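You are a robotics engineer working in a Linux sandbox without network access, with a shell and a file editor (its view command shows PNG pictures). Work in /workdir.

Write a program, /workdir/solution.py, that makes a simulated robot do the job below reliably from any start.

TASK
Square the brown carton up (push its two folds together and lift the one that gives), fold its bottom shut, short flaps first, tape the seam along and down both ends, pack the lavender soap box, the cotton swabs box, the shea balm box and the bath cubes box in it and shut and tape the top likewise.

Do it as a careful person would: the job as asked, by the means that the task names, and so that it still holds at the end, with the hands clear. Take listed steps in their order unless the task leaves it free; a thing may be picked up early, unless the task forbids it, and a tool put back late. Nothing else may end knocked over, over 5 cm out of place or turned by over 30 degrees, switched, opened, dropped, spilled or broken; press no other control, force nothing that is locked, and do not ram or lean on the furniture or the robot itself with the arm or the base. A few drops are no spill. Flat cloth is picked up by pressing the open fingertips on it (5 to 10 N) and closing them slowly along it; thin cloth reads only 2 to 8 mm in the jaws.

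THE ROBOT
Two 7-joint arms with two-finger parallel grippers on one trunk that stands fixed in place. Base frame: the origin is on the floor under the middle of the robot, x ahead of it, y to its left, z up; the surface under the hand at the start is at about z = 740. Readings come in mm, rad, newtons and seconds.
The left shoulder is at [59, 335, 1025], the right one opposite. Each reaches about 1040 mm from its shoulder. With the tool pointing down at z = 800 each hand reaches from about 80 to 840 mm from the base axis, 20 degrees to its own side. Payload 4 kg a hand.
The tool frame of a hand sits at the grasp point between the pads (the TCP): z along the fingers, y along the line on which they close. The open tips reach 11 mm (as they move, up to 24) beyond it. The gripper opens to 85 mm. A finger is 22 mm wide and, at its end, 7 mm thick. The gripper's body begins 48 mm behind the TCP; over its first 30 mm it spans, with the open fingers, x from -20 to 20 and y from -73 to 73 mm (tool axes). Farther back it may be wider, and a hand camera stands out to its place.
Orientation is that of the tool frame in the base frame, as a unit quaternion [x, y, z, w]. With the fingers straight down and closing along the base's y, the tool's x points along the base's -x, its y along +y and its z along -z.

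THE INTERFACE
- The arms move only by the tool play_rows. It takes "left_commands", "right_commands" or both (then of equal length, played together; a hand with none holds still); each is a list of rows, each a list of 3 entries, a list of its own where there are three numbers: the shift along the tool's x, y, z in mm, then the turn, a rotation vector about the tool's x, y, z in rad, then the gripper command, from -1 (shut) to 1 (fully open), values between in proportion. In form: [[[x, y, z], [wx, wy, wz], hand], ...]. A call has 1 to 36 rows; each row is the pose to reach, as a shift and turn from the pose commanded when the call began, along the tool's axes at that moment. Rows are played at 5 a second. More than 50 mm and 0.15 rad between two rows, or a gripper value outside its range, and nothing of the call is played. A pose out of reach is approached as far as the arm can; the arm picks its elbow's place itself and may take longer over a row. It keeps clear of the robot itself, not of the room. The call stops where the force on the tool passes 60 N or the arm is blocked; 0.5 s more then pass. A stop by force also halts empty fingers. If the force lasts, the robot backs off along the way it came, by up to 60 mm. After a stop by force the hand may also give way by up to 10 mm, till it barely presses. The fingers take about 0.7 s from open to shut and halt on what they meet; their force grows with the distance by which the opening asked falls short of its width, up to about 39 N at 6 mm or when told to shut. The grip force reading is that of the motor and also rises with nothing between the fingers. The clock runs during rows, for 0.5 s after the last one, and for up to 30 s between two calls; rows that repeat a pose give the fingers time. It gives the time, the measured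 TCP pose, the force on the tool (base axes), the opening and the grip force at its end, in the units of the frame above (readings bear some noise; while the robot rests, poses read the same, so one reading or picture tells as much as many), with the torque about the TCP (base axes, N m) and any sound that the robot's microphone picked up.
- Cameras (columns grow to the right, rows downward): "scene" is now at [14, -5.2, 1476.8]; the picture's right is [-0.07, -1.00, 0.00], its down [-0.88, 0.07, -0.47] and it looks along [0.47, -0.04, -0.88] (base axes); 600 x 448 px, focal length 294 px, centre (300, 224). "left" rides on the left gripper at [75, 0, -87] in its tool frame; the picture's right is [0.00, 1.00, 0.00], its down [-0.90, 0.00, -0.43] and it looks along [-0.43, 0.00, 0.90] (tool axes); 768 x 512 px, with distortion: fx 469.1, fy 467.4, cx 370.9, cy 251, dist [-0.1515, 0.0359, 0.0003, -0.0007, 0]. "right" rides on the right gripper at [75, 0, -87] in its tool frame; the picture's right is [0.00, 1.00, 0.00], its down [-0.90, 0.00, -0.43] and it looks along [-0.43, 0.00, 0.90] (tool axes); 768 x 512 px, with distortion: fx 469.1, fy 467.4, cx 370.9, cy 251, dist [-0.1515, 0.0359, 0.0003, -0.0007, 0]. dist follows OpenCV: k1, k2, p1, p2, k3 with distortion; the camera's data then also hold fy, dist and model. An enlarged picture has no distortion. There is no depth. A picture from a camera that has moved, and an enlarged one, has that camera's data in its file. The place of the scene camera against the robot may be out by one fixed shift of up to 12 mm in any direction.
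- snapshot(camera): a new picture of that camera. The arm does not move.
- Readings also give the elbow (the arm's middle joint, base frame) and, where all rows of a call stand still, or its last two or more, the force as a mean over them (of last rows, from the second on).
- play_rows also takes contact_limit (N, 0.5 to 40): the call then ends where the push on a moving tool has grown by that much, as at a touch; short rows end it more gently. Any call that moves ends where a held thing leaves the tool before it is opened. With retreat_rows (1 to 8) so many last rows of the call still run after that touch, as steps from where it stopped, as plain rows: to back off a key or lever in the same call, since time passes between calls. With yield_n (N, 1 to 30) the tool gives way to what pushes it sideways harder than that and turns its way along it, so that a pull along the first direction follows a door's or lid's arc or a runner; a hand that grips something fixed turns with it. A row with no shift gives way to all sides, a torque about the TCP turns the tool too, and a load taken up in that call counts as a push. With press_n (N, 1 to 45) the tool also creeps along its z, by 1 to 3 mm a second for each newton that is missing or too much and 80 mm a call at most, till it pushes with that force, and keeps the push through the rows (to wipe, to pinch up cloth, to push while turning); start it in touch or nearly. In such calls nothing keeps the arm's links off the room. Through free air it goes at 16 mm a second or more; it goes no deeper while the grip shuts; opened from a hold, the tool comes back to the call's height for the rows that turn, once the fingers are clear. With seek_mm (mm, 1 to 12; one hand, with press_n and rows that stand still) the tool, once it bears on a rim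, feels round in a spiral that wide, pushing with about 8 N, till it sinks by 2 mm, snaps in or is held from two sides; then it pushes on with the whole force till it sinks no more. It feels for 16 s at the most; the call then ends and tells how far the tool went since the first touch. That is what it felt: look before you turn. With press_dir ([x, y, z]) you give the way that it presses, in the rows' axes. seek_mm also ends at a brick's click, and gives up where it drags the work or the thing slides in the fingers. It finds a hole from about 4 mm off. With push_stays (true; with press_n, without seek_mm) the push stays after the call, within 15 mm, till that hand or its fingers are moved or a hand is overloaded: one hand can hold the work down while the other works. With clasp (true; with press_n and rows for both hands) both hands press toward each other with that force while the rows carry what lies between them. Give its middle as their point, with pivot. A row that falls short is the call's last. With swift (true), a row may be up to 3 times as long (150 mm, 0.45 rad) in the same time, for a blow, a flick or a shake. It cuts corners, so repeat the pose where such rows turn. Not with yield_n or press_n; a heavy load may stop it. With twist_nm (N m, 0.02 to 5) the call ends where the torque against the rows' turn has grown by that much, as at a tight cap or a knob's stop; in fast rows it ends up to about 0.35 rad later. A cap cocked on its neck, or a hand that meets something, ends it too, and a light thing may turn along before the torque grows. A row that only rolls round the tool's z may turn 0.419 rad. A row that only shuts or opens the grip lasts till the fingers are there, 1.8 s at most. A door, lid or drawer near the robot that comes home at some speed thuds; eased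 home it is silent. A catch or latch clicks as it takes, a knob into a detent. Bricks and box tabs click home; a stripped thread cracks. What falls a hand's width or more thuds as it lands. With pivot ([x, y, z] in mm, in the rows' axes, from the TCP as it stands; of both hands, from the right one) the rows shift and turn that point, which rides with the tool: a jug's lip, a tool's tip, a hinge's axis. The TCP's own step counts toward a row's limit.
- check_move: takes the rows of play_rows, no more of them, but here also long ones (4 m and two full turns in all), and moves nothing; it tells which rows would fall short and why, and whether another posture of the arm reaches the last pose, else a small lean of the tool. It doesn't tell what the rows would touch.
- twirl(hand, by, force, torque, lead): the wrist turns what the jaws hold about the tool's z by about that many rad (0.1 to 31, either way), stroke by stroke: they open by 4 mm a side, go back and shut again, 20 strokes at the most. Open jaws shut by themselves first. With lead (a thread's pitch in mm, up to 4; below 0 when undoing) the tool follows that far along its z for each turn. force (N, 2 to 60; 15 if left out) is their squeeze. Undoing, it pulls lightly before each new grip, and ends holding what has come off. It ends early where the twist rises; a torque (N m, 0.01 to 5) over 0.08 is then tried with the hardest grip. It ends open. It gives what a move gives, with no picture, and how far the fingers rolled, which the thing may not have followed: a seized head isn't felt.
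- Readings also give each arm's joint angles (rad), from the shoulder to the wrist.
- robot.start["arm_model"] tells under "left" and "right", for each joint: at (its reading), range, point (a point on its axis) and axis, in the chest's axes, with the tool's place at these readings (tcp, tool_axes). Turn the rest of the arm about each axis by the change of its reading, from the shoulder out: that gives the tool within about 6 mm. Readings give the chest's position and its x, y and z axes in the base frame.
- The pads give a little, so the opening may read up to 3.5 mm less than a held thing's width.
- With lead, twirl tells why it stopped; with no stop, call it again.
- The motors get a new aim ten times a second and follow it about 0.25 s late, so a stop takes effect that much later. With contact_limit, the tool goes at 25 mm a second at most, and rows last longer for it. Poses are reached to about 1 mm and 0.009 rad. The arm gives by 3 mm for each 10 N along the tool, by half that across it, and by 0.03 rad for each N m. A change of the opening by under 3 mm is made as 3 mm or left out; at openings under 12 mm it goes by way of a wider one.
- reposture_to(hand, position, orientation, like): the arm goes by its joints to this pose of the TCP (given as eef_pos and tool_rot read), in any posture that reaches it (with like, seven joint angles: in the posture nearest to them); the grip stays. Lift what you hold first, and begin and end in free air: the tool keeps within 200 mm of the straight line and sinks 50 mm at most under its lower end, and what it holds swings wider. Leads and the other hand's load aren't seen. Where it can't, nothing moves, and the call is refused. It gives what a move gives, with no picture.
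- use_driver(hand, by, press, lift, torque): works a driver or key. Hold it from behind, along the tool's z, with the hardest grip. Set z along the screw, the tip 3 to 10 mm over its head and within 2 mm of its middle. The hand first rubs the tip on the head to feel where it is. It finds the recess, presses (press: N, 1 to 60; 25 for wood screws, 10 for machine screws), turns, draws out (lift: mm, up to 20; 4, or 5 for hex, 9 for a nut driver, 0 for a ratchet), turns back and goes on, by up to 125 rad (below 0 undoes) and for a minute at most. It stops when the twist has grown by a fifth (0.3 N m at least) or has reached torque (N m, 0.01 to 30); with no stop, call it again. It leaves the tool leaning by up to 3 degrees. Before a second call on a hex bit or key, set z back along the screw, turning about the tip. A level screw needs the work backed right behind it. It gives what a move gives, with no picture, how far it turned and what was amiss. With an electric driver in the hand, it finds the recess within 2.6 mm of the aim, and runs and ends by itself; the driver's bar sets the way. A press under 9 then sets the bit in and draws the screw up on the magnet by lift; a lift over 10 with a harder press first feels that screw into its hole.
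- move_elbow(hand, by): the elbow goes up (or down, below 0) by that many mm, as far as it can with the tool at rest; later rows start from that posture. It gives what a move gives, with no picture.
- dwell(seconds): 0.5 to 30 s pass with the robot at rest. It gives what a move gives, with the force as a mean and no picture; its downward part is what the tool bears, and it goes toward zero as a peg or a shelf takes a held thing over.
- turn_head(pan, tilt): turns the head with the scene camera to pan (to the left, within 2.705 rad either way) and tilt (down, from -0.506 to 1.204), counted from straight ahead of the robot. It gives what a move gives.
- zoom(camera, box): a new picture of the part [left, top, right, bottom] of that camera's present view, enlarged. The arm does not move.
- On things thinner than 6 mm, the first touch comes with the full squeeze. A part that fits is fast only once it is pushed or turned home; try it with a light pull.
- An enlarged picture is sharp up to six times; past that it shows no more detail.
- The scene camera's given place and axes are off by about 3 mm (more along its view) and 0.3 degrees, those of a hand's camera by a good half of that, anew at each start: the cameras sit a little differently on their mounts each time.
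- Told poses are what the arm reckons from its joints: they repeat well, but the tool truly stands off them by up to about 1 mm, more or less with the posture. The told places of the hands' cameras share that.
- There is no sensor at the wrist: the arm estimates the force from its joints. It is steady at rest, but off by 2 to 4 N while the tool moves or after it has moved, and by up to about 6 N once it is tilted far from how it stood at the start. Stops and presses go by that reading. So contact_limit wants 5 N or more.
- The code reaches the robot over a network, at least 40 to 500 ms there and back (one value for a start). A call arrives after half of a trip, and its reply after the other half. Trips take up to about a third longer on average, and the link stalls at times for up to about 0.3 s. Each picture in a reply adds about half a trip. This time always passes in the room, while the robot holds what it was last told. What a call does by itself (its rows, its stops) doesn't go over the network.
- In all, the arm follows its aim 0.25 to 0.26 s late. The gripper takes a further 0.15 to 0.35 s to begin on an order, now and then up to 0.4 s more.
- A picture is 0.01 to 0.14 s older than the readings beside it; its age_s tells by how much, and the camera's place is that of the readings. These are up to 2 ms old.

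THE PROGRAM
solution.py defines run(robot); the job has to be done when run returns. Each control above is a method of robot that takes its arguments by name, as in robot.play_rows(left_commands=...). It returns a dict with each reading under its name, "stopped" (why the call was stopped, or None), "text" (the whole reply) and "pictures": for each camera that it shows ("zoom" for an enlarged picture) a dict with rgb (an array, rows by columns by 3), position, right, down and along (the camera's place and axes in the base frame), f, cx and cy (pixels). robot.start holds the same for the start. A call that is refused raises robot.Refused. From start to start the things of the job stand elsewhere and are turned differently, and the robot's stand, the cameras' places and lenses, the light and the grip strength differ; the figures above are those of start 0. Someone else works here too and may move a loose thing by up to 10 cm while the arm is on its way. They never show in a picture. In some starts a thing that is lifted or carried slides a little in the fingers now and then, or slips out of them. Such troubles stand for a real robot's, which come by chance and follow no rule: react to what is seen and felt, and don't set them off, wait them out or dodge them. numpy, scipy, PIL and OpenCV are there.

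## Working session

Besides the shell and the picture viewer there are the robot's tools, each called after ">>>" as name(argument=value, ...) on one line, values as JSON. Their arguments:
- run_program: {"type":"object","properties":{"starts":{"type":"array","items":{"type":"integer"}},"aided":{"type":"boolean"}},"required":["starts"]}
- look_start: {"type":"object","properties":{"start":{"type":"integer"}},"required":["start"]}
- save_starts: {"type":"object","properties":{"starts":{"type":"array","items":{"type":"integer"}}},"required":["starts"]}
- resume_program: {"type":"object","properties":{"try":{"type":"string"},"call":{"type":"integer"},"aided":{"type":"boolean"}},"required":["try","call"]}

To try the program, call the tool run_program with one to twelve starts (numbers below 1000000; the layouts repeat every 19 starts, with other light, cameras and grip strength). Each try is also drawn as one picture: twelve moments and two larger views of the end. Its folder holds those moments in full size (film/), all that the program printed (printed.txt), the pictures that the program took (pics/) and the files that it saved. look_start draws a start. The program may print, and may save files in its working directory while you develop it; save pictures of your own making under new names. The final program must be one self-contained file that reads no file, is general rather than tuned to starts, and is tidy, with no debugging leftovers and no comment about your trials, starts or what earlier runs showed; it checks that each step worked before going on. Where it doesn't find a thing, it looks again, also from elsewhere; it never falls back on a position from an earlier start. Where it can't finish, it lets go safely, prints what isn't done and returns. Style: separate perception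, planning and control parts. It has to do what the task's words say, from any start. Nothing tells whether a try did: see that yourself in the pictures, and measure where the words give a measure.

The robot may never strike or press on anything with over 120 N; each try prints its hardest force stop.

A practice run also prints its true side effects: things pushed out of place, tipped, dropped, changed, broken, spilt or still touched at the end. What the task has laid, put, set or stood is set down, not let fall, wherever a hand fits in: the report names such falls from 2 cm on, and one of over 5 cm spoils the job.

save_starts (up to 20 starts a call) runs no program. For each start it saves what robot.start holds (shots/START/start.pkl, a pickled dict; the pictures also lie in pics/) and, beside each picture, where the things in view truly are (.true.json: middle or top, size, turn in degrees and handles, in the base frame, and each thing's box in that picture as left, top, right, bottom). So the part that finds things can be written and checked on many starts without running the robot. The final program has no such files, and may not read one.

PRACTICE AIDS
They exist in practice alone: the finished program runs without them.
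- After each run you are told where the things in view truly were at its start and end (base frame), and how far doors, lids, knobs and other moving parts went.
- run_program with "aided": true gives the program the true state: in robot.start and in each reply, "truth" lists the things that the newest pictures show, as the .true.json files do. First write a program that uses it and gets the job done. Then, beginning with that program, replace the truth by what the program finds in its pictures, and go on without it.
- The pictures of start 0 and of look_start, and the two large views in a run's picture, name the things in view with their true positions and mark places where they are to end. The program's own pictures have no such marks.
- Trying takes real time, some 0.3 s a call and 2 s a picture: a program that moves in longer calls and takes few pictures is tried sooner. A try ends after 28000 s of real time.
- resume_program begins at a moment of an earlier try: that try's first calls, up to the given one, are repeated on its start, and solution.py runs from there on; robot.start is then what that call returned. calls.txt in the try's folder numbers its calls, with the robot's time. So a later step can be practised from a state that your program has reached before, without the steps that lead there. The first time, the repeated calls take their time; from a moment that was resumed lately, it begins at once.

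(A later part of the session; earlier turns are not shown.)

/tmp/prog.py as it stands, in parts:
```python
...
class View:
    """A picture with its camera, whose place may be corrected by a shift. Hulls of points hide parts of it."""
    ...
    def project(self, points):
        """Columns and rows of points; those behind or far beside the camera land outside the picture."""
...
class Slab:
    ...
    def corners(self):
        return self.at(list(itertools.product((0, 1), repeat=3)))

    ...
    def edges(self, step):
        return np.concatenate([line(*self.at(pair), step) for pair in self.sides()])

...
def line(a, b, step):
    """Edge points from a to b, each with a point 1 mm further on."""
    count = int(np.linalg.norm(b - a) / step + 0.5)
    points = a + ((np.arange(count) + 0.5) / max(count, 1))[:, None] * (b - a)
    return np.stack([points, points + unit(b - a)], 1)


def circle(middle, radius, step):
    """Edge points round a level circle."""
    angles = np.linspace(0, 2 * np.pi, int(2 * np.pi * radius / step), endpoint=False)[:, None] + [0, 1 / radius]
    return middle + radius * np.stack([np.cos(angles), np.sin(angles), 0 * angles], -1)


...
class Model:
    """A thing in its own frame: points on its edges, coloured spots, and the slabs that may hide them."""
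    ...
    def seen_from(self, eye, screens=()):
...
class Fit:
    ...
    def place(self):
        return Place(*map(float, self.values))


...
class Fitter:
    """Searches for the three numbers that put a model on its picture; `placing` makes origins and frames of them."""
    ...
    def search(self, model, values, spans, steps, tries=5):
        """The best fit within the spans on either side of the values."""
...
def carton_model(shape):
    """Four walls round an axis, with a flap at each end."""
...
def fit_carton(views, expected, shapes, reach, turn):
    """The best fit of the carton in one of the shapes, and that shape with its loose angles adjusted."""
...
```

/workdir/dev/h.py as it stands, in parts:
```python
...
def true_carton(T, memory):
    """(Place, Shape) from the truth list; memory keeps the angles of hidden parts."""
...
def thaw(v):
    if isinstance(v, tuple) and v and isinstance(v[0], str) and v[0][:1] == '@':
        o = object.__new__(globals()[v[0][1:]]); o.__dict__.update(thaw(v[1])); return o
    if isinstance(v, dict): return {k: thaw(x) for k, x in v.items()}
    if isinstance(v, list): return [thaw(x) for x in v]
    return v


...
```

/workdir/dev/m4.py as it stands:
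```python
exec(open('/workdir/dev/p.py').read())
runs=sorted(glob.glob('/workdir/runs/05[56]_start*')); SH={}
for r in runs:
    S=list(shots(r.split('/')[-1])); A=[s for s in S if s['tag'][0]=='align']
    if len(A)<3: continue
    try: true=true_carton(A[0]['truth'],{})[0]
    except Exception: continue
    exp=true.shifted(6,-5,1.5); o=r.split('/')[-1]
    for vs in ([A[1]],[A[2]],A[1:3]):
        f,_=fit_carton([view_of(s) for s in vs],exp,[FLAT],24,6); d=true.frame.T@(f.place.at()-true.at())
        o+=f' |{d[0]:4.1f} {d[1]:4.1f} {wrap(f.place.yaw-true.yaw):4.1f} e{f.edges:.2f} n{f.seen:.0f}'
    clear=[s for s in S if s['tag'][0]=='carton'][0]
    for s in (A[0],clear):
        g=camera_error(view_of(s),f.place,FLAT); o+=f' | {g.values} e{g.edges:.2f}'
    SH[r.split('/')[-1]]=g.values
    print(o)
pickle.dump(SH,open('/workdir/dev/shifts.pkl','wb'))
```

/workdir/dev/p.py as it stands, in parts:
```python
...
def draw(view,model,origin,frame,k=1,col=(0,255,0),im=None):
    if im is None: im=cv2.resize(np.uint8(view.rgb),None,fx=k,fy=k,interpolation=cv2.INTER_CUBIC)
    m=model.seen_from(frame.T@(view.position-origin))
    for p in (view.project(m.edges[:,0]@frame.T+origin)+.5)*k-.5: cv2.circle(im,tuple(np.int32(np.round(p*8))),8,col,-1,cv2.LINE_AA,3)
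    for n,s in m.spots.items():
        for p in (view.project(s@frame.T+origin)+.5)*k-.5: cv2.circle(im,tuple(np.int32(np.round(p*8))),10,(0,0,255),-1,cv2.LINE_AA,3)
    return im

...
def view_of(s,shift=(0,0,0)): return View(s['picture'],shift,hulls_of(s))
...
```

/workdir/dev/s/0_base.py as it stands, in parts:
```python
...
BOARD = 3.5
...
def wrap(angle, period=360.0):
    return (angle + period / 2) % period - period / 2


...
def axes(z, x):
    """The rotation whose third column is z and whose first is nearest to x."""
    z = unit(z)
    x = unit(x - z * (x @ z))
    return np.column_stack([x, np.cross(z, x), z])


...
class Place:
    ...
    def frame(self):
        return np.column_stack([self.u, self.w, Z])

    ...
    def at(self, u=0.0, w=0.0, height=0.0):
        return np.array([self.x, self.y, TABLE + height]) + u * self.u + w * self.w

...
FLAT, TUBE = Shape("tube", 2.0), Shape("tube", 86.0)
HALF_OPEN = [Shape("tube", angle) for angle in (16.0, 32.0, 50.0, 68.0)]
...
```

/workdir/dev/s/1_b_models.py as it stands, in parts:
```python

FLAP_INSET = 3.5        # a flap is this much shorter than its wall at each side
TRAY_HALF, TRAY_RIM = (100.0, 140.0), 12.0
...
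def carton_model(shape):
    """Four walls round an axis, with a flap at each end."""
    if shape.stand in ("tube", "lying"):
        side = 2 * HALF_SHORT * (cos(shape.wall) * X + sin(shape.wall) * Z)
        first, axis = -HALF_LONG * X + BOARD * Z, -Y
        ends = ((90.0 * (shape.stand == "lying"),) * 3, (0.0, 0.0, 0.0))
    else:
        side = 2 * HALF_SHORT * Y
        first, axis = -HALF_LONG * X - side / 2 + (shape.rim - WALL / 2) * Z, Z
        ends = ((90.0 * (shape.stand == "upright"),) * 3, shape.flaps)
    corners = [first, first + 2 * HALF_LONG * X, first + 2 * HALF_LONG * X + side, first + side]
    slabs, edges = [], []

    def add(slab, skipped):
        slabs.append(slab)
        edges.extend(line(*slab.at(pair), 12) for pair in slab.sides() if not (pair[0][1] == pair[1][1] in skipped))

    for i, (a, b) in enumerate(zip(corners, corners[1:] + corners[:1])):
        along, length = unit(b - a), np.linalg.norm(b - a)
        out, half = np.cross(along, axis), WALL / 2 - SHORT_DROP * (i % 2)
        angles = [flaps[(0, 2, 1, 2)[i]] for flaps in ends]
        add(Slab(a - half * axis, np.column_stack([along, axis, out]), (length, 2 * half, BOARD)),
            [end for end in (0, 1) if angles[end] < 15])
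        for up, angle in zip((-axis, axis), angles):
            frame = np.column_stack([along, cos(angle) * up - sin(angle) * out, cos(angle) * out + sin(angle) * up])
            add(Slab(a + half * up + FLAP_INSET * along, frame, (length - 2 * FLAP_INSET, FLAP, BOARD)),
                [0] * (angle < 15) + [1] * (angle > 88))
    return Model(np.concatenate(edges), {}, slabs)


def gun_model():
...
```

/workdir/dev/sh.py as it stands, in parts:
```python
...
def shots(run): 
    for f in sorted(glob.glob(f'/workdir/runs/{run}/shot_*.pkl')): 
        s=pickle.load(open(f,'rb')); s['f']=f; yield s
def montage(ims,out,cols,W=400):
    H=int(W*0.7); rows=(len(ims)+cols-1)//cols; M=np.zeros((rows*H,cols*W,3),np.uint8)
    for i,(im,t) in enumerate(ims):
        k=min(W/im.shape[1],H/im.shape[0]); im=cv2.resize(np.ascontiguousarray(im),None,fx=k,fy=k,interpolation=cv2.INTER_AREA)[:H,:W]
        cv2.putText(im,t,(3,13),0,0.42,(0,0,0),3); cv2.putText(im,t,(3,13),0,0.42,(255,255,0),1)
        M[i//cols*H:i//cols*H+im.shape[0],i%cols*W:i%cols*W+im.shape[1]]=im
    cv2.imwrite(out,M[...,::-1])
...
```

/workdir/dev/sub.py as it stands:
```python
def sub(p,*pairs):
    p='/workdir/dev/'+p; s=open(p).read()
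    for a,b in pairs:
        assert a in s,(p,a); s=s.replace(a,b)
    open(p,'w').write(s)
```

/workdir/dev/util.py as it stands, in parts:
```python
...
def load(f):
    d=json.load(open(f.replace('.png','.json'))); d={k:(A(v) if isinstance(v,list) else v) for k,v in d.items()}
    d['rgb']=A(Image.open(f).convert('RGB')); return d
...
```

```bash
cd /workdir; export OMP_NUM_THREADS=1 OPENBLAS_NUM_THREADS=1; cat >> dev/p.py <<'E'
def rect(view,origin,frame,z,x0,x1,y0,y1,k=3,model=None,gain=1.0):
    xs,ys=np.meshgrid(np.arange(x0,x1,1/k),np.arange(y1,y0,-1/k))
    P=origin+np.dstack([xs,ys,0*xs+z])@frame.T
    im=np.uint8(np.clip(gain*cv2.remap(view.rgb,np.float32(view.project(P)),None,cv2.INTER_CUBIC),0,255))
    for x in range(x0//10*10+10,x1,10): cv2.line(im,(int((x-x0)*k),0),(int((x-x0)*k),8),(0,255,0)); x%20 or cv2.putText(im,str(x),(int((x-x0)*k)-10,20),0,0.35,(0,255,0))
    for y in range(y0//20*20+20,y1,20): cv2.line(im,(0,int((y1-y)*k)),(8,int((y1-y)*k)),(0,255,0)); cv2.putText(im,str(y),(10,int((y1-y)*k)+4),0,0.35,(0,255,0))
    if model is not None:
        eye=frame.T@(view.position-origin); E=model.seen_from(eye).edges[:,0]; E=eye+(E-eye)*((z-eye[2])/(E[:,2:]-eye[2]))
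        for p in E: cv2.circle(im,(int((p[0]-x0)*k*8),int((y1-p[1])*k*8)),8,(0,255,255),-1,cv2.LINE_AA,3)
    return im
E
cat > dev/m2.py <<'E'
exec(open('/workdir/dev/p.py').read())
rows=[]
for run in ('055_start0','055_start7','056_start2'):
    A=[s for s in shots(run) if s['tag'][0]=='align']; t=true_carton(A[0]['truth'],{})[0]
    print(A[0]['truth']['brown carton'], A[0]['truth'].get('brown carton left wall'),A[0]['truth'].get('brown carton back wall'))
    m=carton_model(FLAT)
    rows.append(np.hstack([rect(View(A[1]['picture']),t.at(),t.frame,7,-135,-65,30,145,5,m),rect(View(A[2]['picture']),t.at(),t.frame,12,215,285,30,145,5,m),rect(View(A[2]['picture']),t.at(),t.frame,12,10,70,30,145,5,m)]))
cv2.imwrite('/workdir/v/a.png',np.vstack(rows)[...,::-1])
E
python3 dev/m2.py
```

```text
{'name': 'brown carton', 'centre': [529.0, -145.0, 742.0], 'size': [220.0, 101.0, 4.0], 'yaw': -95.0, 'tilt': 0, 'foot_top_z': [740.0, 743.0]} {'name': 'brown carton left wall', 'centre': [532.0, -110.0, 748.0], 'moves': 'turns', 'axis': [-1.0, 0.1, 0.0], 'pivot': [525.0, -185.0, 749.0], 'now': 2.0, 'shut_open': [90.0, 0.0]} {'name': 'brown carton back wall', 'centre': [515.0, -294.0, 751.0], 'moves': 'turns', 'axis': [-1.0, 0.1, 0.0], 'pivot': [504.0, -404.0, 749.0], 'now': 178.0, 'shut_open': [90.0, 0.0]}
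{'name': 'brown carton', 'centre': [369.0, -83.0, 742.0], 'size': [220.0, 101.0, 4.0], 'yaw': -67.0, 'tilt': 0, 'foot_top_z': [740.0, 743.0]} {'name': 'brown carton left wall', 'centre': [355.0, -51.0, 748.0], 'moves': 'turns', 'axis': [-0.92, -0.4, 0.0], 'pivot': [384.0, -120.0, 749.0], 'now': 2.0, 'shut_open': [90.0, 0.0]} {'name': 'brown carton back wall', 'centre': [428.0, -221.0, 751.0], 'moves': 'turns', 'axis': [-0.92, -0.4, 0.0], 'pivot': [471.0, -322.0, 749.0], 'now': 178.0, 'shut_open': [90.0, 0.0]}
{'name': 'brown carton', 'centre': [411.0, -220.0, 742.0], 'size': [220.0, 101.0, 4.0], 'yaw': -121.0, 'tilt': 0, 'foot_top_z': [740.0, 743.0]} {'name': 'brown carton left wall', 'centre': [429.0, -189.0, 748.0], 'moves': 'turns', 'axis': [-0.86, 0.51, 0.0], 'pivot': [391.0, -254.0, 749.0], 'now': 2.0, 'shut_open': [90.0, 0.0]} {'name': 'brown carton back wall', 'centre': [335.0, -349.0, 751.0], 'moves': 'turns', 'axis': [-0.86, 0.51, 0.0], 'pivot': [279.0, -443.0, 749.0], 'now': 178.0, 'shut_open': [90.0, 0.0]}
```

View /workdir/v/a.png

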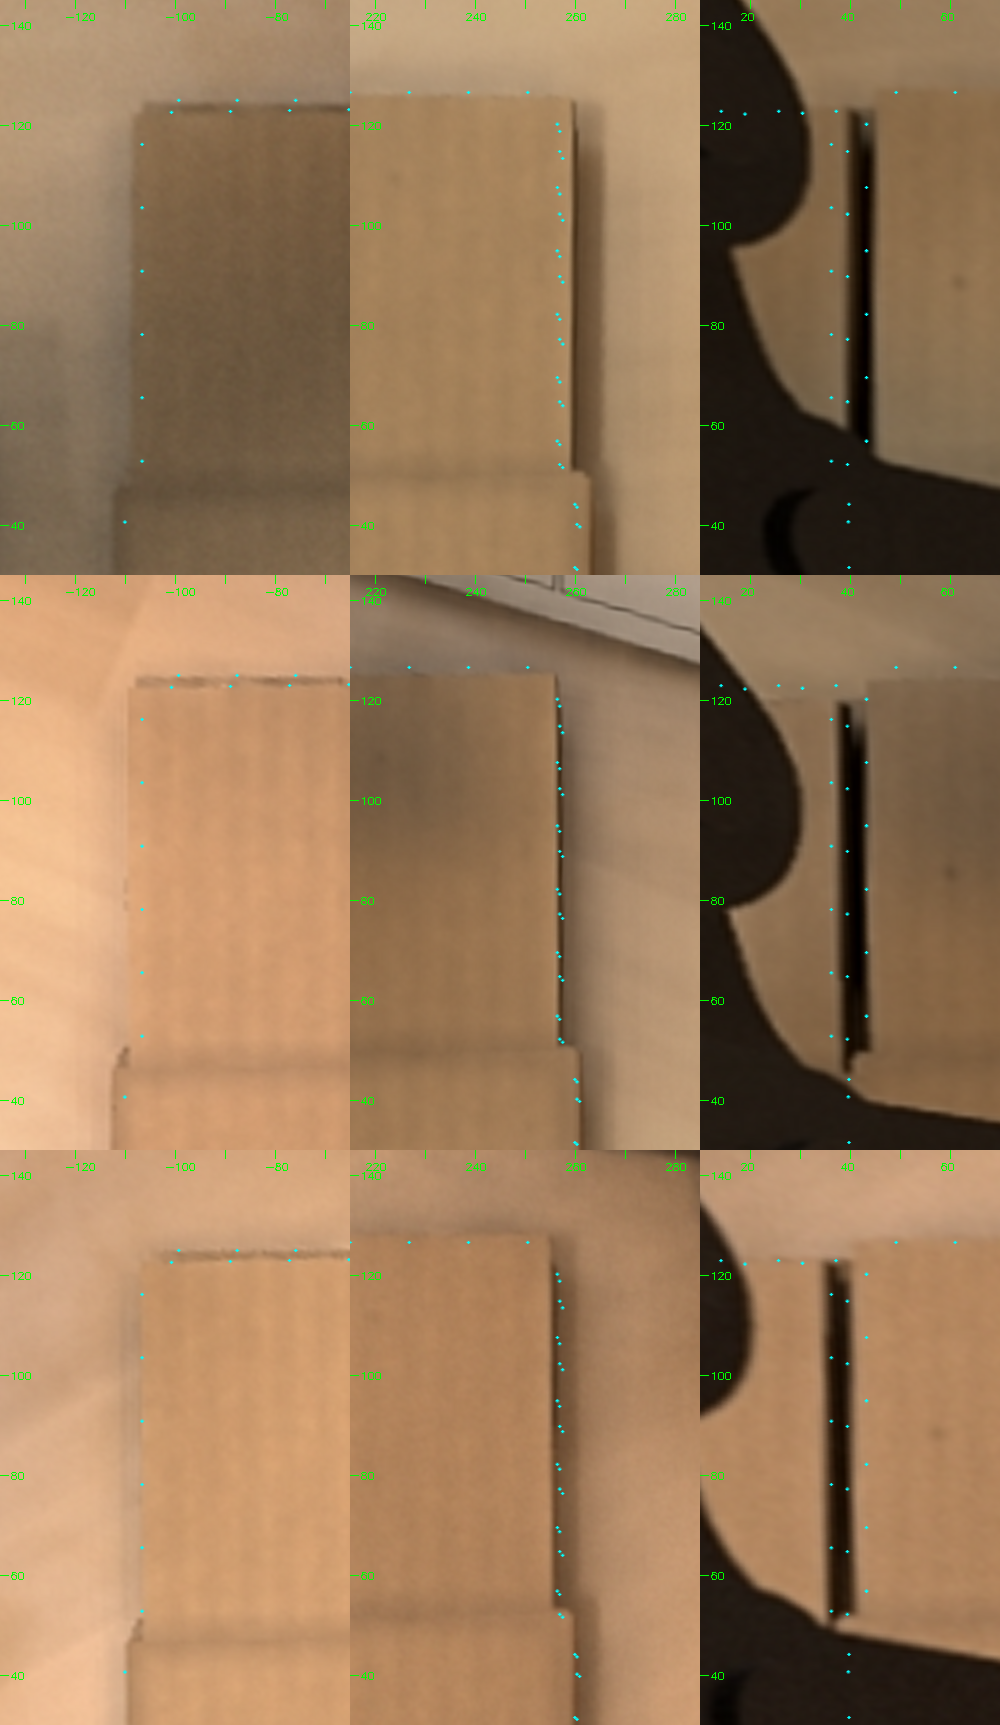

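```bash
cd /workdir; export OMP_NUM_THREADS=1 OPENBLAS_NUM_THREADS=1; python3 - <<'E'
exec(open('dev/sub.py').read())
sub('s/1_b_models.py',('''        edges.extend(line(*slab.at(pair), 12) for pair in slab.sides() if not (pair[0][1] == pair[1][1] in skipped))
''','''        sides = [(a, b) for a, b in slab.sides() if not (a[1] == b[1] in skipped)]
        if shape == FLAT:
            sides = [(a, b) for a, b in sides if a[2] == b[2] == 1 and slab.axes[2, 2] > 0]
        edges.extend(line(*slab.at(pair), 8 if shape == FLAT else 12) for pair in sides)
'''),('FLAP_INSET = 3.5 ','FLAP_INSET = 3.0 '))
E
python3 dev/m4.py
```

```text
055_start0 |-2.7 -0.5 -0.2 e0.46 n66 | 8.0  0.9 -0.4 e0.59 n88 |-2.5  0.5 -0.2 e0.38 n151 | [-0.8 -4.2 12.8] e0.38 | [-1.2 -4.2 13.2] e0.38
055_start7 |-2.5 -0.6  0.1 e0.43 n66 | 8.3 -1.6  0.1 e0.40 n88 | 8.4 -1.2 -0.1 e0.30 n152 | [  4.  -12.8  10.2] e0.35 | [  5.  -13.2   8.8] e0.39
056_start1 | 1.8 -1.4 -0.1 e0.36 n64 | 0.4 -0.5 -0.2 e0.38 n85 | 0.9  1.6 -0.8 e0.32 n151 | [-2.8 -3.  13.2] e0.45 | [-2.5 -3.  12.8] e0.46
056_start10 | 1.0  1.9 -0.6 e0.39 n66 |-0.0 -1.6 -0.2 e0.45 n85 | 0.5 -2.0 -0.1 e0.37 n151 | [-3.5 -0.2  3.2] e0.33 | [-3.2 -0.2  3. ] e0.32
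056_start12 |-0.1  2.1 -0.4 e0.30 n66 | 2.4 -0.8 -0.3 e0.42 n87 | 2.7 -1.1 -0.2 e0.27 n151 | [ 4.  -5.   7.8] e0.37 | [ 3. -4. 10.] e0.40
056_start16 |-0.6 -1.0 -0.1 e0.37 n66 | 2.7 -19.1  1.9 e0.31 n87 |-0.5  3.0 -0.1 e0.32 n152 | [ 2.2 -1.8  5. ] e0.47 | [ 1.5 -1.5  6.8] e0.45
056_start17 | 1.3  1.1  0.2 e0.37 n65 |-1.0  0.3  0.0 e0.42 n85 |-0.9  0.8 -0.2 e0.32 n151 | [6.8 6.2 0.8] e0.33 | [7.  6.5 1. ] e0.35
056_start18 |-2.7  0.3 -0.2 e0.52 n66 | 1.4  2.9 -0.6 e0.36 n86 |-2.4  0.8  0.0 e0.34 n151 | [7.5 0.  1.2] e0.35 | [7.2 0.2 1.8] e0.35
056_start2 | 0.5 -0.2  0.7 e0.42 n66 |-0.6 -0.2  0.4 e0.51 n85 |-0.0  0.1  0.2 e0.42 n151 | [1.5 3.2 5.8] e0.39 | [1.8 3.  5. ] e0.40
056_start26 |-0.4  0.4  0.2 e0.51 n66 |-2.5 -1.4  0.2 e0.43 n85 |-1.6  0.7 -0.5 e0.39 n151 | [ 0.  -4.8  5.5] e0.27 | [ 3.8 -7.5  0.8] e0.30
056_start8 |-0.7  1.5  0.0 e0.42 n66 | 1.5 -0.0  0.2 e0.53 n86 | 1.5  1.2 -0.1 e0.36 n151 | [ 2.5 -6.2 11.2] e0.43 | [ 2.8 -6.5 10.8] e0.44
```

```bash
cd /workdir; export OMP_NUM_THREADS=1 OPENBLAS_NUM_THREADS=1; python3 - <<'E'
exec(open('dev/sub.py').read())
sub('s/1_b_models.py',('''    return Model(np.concatenate(edges), {}, slabs)

''','''    slit = corners[3] + (BOARD - 1) * Z
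    slits = np.vstack([line(slit + side * 54 * Y, slit + side * 118 * Y, 4)[:, 0] for side in (-1, 1)])
    return Model(np.concatenate(edges), {"black": slits} if shape == FLAT else {}, slabs)

'''))
E
sed -i "s/e{f.edges:.2f} n{f.seen:.0f}/e{f.edges:.2f} c{f.colour:.2f}/; s/e{g.edges:.2f}/e{g.edges:.2f} c{g.colour:.2f}/" dev/m4.py; python3 dev/m4.py
```

```text
055_start0 |-2.7 -0.5 -0.2 e0.46 c0.00 | 8.0  0.9 -0.4 e0.59 c0.00 | 2.0  0.7 -0.3 e0.41 c0.00 | [-2.  -8.5 13.8] e0.41 c0.31 | [-2.5 -8.5 14.2] e0.40 c0.05
055_start7 |-2.5 -0.6  0.1 e0.43 c0.00 | 8.3 -1.6  0.1 e0.40 c0.00 | 0.9 -0.9 -0.1 e0.33 c0.00 | [ 1.8 -6.   9.5] e0.35 c0.21 | [ 1.8 -6.   9.8] e0.39 c0.01
056_start1 | 1.8 -1.4 -0.1 e0.36 c0.00 | 0.4 -0.5 -0.2 e0.38 c0.00 | 0.9  1.6 -0.8 e0.32 c0.00 | [-2.8 -3.  13.2] e0.45 c0.55 | [-2.5 -3.  12.8] e0.46 c0.21
056_start10 | 1.0  1.9 -0.6 e0.39 c0.00 |-0.0 -1.6 -0.2 e0.45 c0.00 | 0.5 -2.0 -0.1 e0.37 c0.00 | [-3.5 -0.2  3.2] e0.33 c0.80 | [-3.2 -0.2  3. ] e0.32 c0.37
056_start12 |-0.1  2.1 -0.4 e0.30 c0.00 | 2.4 -0.8 -0.3 e0.42 c0.00 | 2.7 -1.1 -0.2 e0.27 c0.00 | [ 3.5 -4.5  8.8] e0.37 c0.47 | [ 3.  -4.   9.8] e0.40 c0.15
056_start16 |-0.6 -1.0 -0.1 e0.37 c0.00 | 6.0  2.5  0.1 e0.30 c0.00 |-0.5  3.0 -0.1 e0.32 c0.00 | [ 2.2 -1.8  5. ] e0.47 c0.46 | [ 1.5 -1.5  6.8] e0.45 c0.12
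056_start17 | 1.3  1.1  0.2 e0.37 c0.00 |-1.0  0.3  0.0 e0.42 c0.00 |-0.9  0.8 -0.2 e0.32 c0.00 | [6.8 6.5 1. ] e0.33 c0.59 | [6.8 6.8 1.2] e0.35 c0.27
056_start18 |-2.7  0.3 -0.2 e0.52 c0.00 | 1.4  2.9 -0.6 e0.36 c0.00 |-2.4  0.8  0.0 e0.34 c0.00 | [8.  0.  0.5] e0.34 c0.73 | [7.2 0.2 1.8] e0.35 c0.39
056_start2 | 0.5 -0.2  0.7 e0.42 c0.00 |-0.6 -0.2  0.4 e0.51 c0.00 |-0.0  0.1  0.2 e0.42 c0.00 | [1.8 3.  5.2] e0.39 c0.53 | [1.8 3.  5. ] e0.40 c0.72
056_start26 |-0.4  0.4  0.2 e0.51 c0.00 |-2.5 -1.4  0.2 e0.43 c0.00 |-1.6  0.7 -0.5 e0.39 c0.00 | [ 0.  -4.8  5.5] e0.27 c0.29 | [ 1.5 -5.8  3.8] e0.29 c0.10
056_start8 |-0.7  1.5  0.0 e0.42 c0.00 | 7.8 -0.0  0.2 e0.51 c0.00 | 1.5  1.2 -0.1 e0.36 c0.00 | [ 2.5 -6.2 11.2] e0.43 c0.52 | [ 2.8 -6.5 10.8] e0.44 c0.04
```

```bash
cd /workdir; export OMP_NUM_THREADS=1 OPENBLAS_NUM_THREADS=1; cat > dev/m5.py <<'E'
exec(open('/workdir/dev/p.py').read())
SH=pickle.load(open('/workdir/dev/shifts.pkl','rb'))
ALL={'tube':[TUBE,*HALF_OPEN,FLAT],'inverted':None}
for r in sys.argv[1:]:
    mem={}; print(r,SH[r])
    for s in shots(r):
        try: tc=true_carton(s['truth'],mem)
        except Exception: continue
        if s['tag'][0] not in('carton','align') or tc is None or s['n']<16: continue
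        exp,shapes=thaw(s['tag'][1]),thaw(s['tag'][2]); true,ts=tc
        if s['camera']=='scene' and s['tag'][0]=='align': shapes=shapes
        v=view_of(s,SH[r] if s['camera']=='scene' else (0,0,0)); t0=time.time()
        f,sh=fit_carton([v],exp,shapes,45,10); d=true.frame.T@(f.place.at()-true.at()); dt=time.time()-t0
        others=[Fitter([v]).search(carton_model(x),exp.values,(45,45,10),(8,8,3)).score for x in shapes]
        print(f"{s['n']:3d} {s['camera'][0]} {s['where'].split('<')[-1].split(':')[0][:12]:12s} {d[0]:4.1f} {d[1]:4.1f} {wrap(f.place.yaw-true.yaw):4.1f} e{f.edges:.2f} n{f.seen:.0f} s{f.score:.0f} {sh.stand[:3]} {sh.wall:.0f}/{ts.wall:.0f} {np.int32(sh.flaps[:2])}/{np.int32(ts.flaps[:2])} {np.int32(others)} {dt:.1f}s")
E
python3 dev/m5.py 056_start2 056_start16
```

```text
056_start2 [1.8 3.  5. ]
 21 s slide_flat    0.3 -0.7 -0.4 e0.40 n211 s50 tub 2/2 [0 0]/[0 0] [50] 0.2s
 38 s square_up    -2.0 -0.2 -0.3 e0.34 n315 s45 tub 88/88 [0 0]/[0 0] [ 36 -19 -20 -19  -8 -30] 0.8s
 51 s quarter_turn  0.7  0.3  0.1 e0.33 n335 s43 inv 90/90 [0 0]/[0 0] [ 43 -12] 0.3s
 63 s do            0.0 -0.4 -0.6 e0.36 n322 s53 inv 90/90 [0 0]/[0 0] [53] 0.2s
 64 l do           -0.2  0.2 -0.4 e0.37 n252 s44 inv 90/90 [2 0]/[0 0] [43] 0.2s
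 66 s fold_shut    -0.2  0.5 -0.3 e0.37 n323 s55 inv 90/90 [0 0]/[0 0] [54] 0.2s
 84 s fold_shut    -0.3 -1.1 -0.2 e0.30 n347 s34 inv 90/90 [45 43]/[48 42] [ 30  16 -10 -17] 0.6s
 98 s tape         -0.1 -1.2 -0.2 e0.29 n347 s33 inv 90/90 [45 43]/[48 42] [29  9] 0.4s
136 s check_tape    0.4 -3.0  0.3 e0.25 n332 s17 inv 90/90 [90 90]/[90 90] [17  0] 0.3s
143 s carry_shut   -0.4  0.3 -0.2 e0.26 n332 s21 inv 90/90 [90 90]/[90 90] [20] 0.2s
154 s carry_shut   -1.9 -3.7 -0.1 e0.26 n343 s22 inv 90/90 [90 90]/[90 90] [22] 0.2s
165 s quarter_turn -2.6 -1.5  0.3 e0.36 n300 s48 lyi 90/90 [0 0]/[0 0] [49  9] 0.3s
177 s quarter_turn  1.1 -1.1  0.1 e0.36 n369 s59 upr 90/90 [0 0]/[1 1] [58  7] 0.3s
189 s do            0.7 -0.4 -0.6 e0.34 n330 s47 upr 90/90 [1 1]/[1 0] [46] 0.2s
190 l do           -1.1 -1.1 -0.1 e0.37 n252 s43 upr 90/90 [1 3]/[1 0] [41] 0.3s
192 s pack          0.4 -0.4 -0.4 e0.34 n325 s46 upr 90/90 [0 0]/[1 0] [46] 0.2s
210 s pack          0.4 -0.4 -0.4 e0.34 n325 s47 upr 90/90 [0 0]/[1 0] [47] 0.2s
228 s pack          0.4 -0.4 -0.4 e0.36 n325 s52 upr 90/90 [0 0]/[1 0] [52] 0.2s
245 s pack          0.5 -0.2 -0.4 e0.34 n325 s46 upr 90/90 [0 0]/[1 0] [45] 0.2s
262 s fold_shut     0.5 -0.2 -0.4 e0.33 n325 s42 upr 90/90 [0 0]/[1 0] [42] 0.2s
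280 s fold_shut     0.4 -0.4 -0.3 e0.31 n339 s39 upr 90/90 [39 45]/[45 43] [ 30  15 -13 -14] 0.7s
294 s tape          0.2 -0.5 -0.3 e0.31 n339 s39 upr 90/90 [41 45]/[45 43] [31 19] 0.4s
332 s check_tape    0.0  0.0 -0.2 e0.29 n307 s27 upr 90/90 [90 90]/[90 90] [26  7] 0.3s
056_start16 [ 1.5 -1.5  6.8]
 20 s slide_flat   -0.3  2.7  0.1 e0.43 n204 s50 tub 2/2 [0 0]/[0 0] [49] 0.2s
 36 s square_up    -0.2  3.0 -0.3 e0.37 n274 s47 tub 88/88 [0 0]/[0 0] [ 32 -31 -29 -35  -1 -33] 0.7s
 49 s quarter_turn  0.6  3.8 -0.3 e0.37 n298 s51 inv 90/90 [0 0]/[1 0] [ 51 -18] 0.3s
 61 s do            2.1  2.5 -0.5 e0.27 n322 s21 inv 90/90 [1 0]/[1 0] [21] 0.2s
 62 l do            0.3  9.2 -3.5 e0.27 n248 s17 inv 90/90 [1 0]/[1 0] [16] 0.3s
 64 s fold_shut    -1.8  1.8 -1.8 e0.26 n323 s19 inv 90/90 [0 0]/[1 0] [19] 0.2s
 83 s fold_shut    -1.8  2.2 -0.6 e0.35 n346 s53 inv 90/90 [45 45]/[49 43] [53 36 -6 -9] 0.6s
 96 s tape         -1.6  2.4 -0.6 e0.36 n346 s55 inv 90/90 [45 45]/[49 43] [54 31] 0.4s
137 s check_tape   -2.3  2.3 -0.4 e0.33 n332 s43 inv 90/90 [90 90]/[90 90] [43 18] 0.3s
144 s carry_shut   -2.3  2.3 -0.4 e0.33 n332 s43 inv 90/90 [90 90]/[90 90] [43] 0.2s
155 s carry_shut    0.8  2.7 -0.5 e0.29 n351 s33 inv 90/90 [90 90]/[90 90] [32] 0.2s
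165 s quarter_turn -0.2  2.8 -0.1 e0.40 n324 s66 lyi 90/90 [0 0]/[0 0] [65 12] 0.3s
178 s quarter_turn -1.0  2.0 -0.9 e0.36 n376 s62 upr 90/90 [0 0]/[1 0] [61 11] 0.3s
190 s do           -2.1  1.8 -0.3 e0.36 n310 s50 upr 90/90 [1 0]/[1 0] [49] 0.2s
191 l do           -2.3  1.9 -0.0 e0.34 n252 s35 upr 90/90 [1 0]/[1 0] [35] 0.3s
193 s pack         -1.4  2.2 -0.0 e0.35 n310 s46 upr 90/90 [0 0]/[1 0] [45] 0.2s
211 s pack         -1.8  1.8 -0.2 e0.35 n310 s47 upr 90/90 [0 0]/[1 0] [47] 0.2s
223 s pack         -1.4  2.2  0.1 e0.35 n310 s46 upr 90/90 [0 0]/[1 0] [46] 0.2s
241 s pack         -2.5  1.7 -0.5 e0.36 n310 s50 upr 90/90 [0 0]/[1 0] [49] 0.2s
258 s pack         -2.5  1.7 -0.5 e0.33 n310 s41 upr 90/90 [0 0]/[1 0] [40] 0.2s
275 s fold_shut    -2.5  1.7 -0.5 e0.32 n310 s37 upr 90/90 [0 0]/[1 0] [36] 0.2s
293 s fold_shut    -1.9  1.3 -0.3 e0.34 n329 s45 upr 90/90 [45 45]/[46 41] [ 44  20 -15 -26] 0.6s
307 s tape         -2.0  1.1 -0.2 e0.34 n329 s45 upr 90/90 [45 45]/[46 41] [45 23] 0.4s
345 s check_tape   -2.3  1.9 -0.6 e0.31 n299 s33 upr 90/90 [90 90]/[90 90] [32  5] 0.3s
```

```bash
cd /workdir; export OMP_NUM_THREADS=1 OPENBLAS_NUM_THREADS=1; cat > dev/m2.py <<'E'
exec(open('/workdir/dev/p.py').read())
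SH=pickle.load(open('/workdir/dev/shifts.pkl','rb')); ims=[]
for r,ns in (('056_start16',(62,64)),('056_start2',(136,332))):
    mem={}
    for s in shots(r):
        try: tc=true_carton(s['truth'],mem)
        except Exception: continue
        if s['n'] in ns:
            print({k:v for k,v in mem.items() if 'wall' in k})
            exp,shapes=thaw(s['tag'][1]),thaw(s['tag'][2]); v=view_of(s,SH[r] if s['camera']=='scene' else (0,0,0))
            f,sh=fit_carton([v],exp,shapes,45,10); im=draw(v,carton_model(sh),f.place.at(),f.place.frame,2)
            c=v.project(f.place.at(0,0,120))*2; x,y=int(max(0,c[0]-400)),int(max(0,c[1]-350)); ims.append((im[y:y+700,x:x+800],str(s['n'])))
montage(ims,'/workdir/v/a.png',2,900)
for r in sorted(glob.glob('/workdir/runs/05[56]_start*')):
    o=[]
    for s in shots(r.split('/')[-1]):
        if s['camera']=='scene' and s['n']>40 and s['n']<170 and s['tag'][0] in('carton','align'): o.append(s['truth'].get('brown carton left wall',{}).get('now'))
    print(r[-8:],o)
E
python3 dev/m2.py
```

```text
{'left wall': 86.0, 'back wall': 94.0, 'right wall': 86.0}
{'left wall': 86.0, 'back wall': 94.0, 'right wall': 86.0}
{'back wall': 90.0, 'left wall': 90.0, 'right wall': 90.0}
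{'back wall': 90.1, 'left wall': 89.9, 'right wall': 89.9}
5_start0 [90.2, 88.5, 88.5, 89.9, 89.9, 89.9, 89.9, 90.0, 90.0]
_start12 []
5_start7 [88.2, 88.3, 88.0, 88.0, 89.9, 89.9, 90.0, 90.0, 90.0]
6_start1 [90.3, 89.0, 89.0, 89.6, 89.6, 89.9, 89.9, 89.9, 89.9]
_start10 [90.0, 89.4, 89.4, 89.7, 89.7, 89.9, 89.9, 89.9, 89.9]
_start12 [89.3, 89.7, 89.5, 89.5, 89.4, 89.4, 89.9, 89.9, 89.9]
_start16 [90.0, 86.0, 86.0, 89.3, 89.3, 89.7, 89.7, 89.7, 89.7]
_start17 [None, None]
_start18 [88.0, 87.7, 87.7, 89.8, 89.8, 89.9, 89.9, 89.9, 89.9]
6_start2 [90.3, 89.6, 89.6, 89.6, 89.6, 90.0, 90.0, 90.0, 90.0]
_start26 [88.7, 88.5, 88.5, 89.8, 89.8, 89.8, 89.9]
6_start4 []
6_start8 [None, 87.2, None, None, None, 89.1, 89.1, 89.5, 89.5]
```

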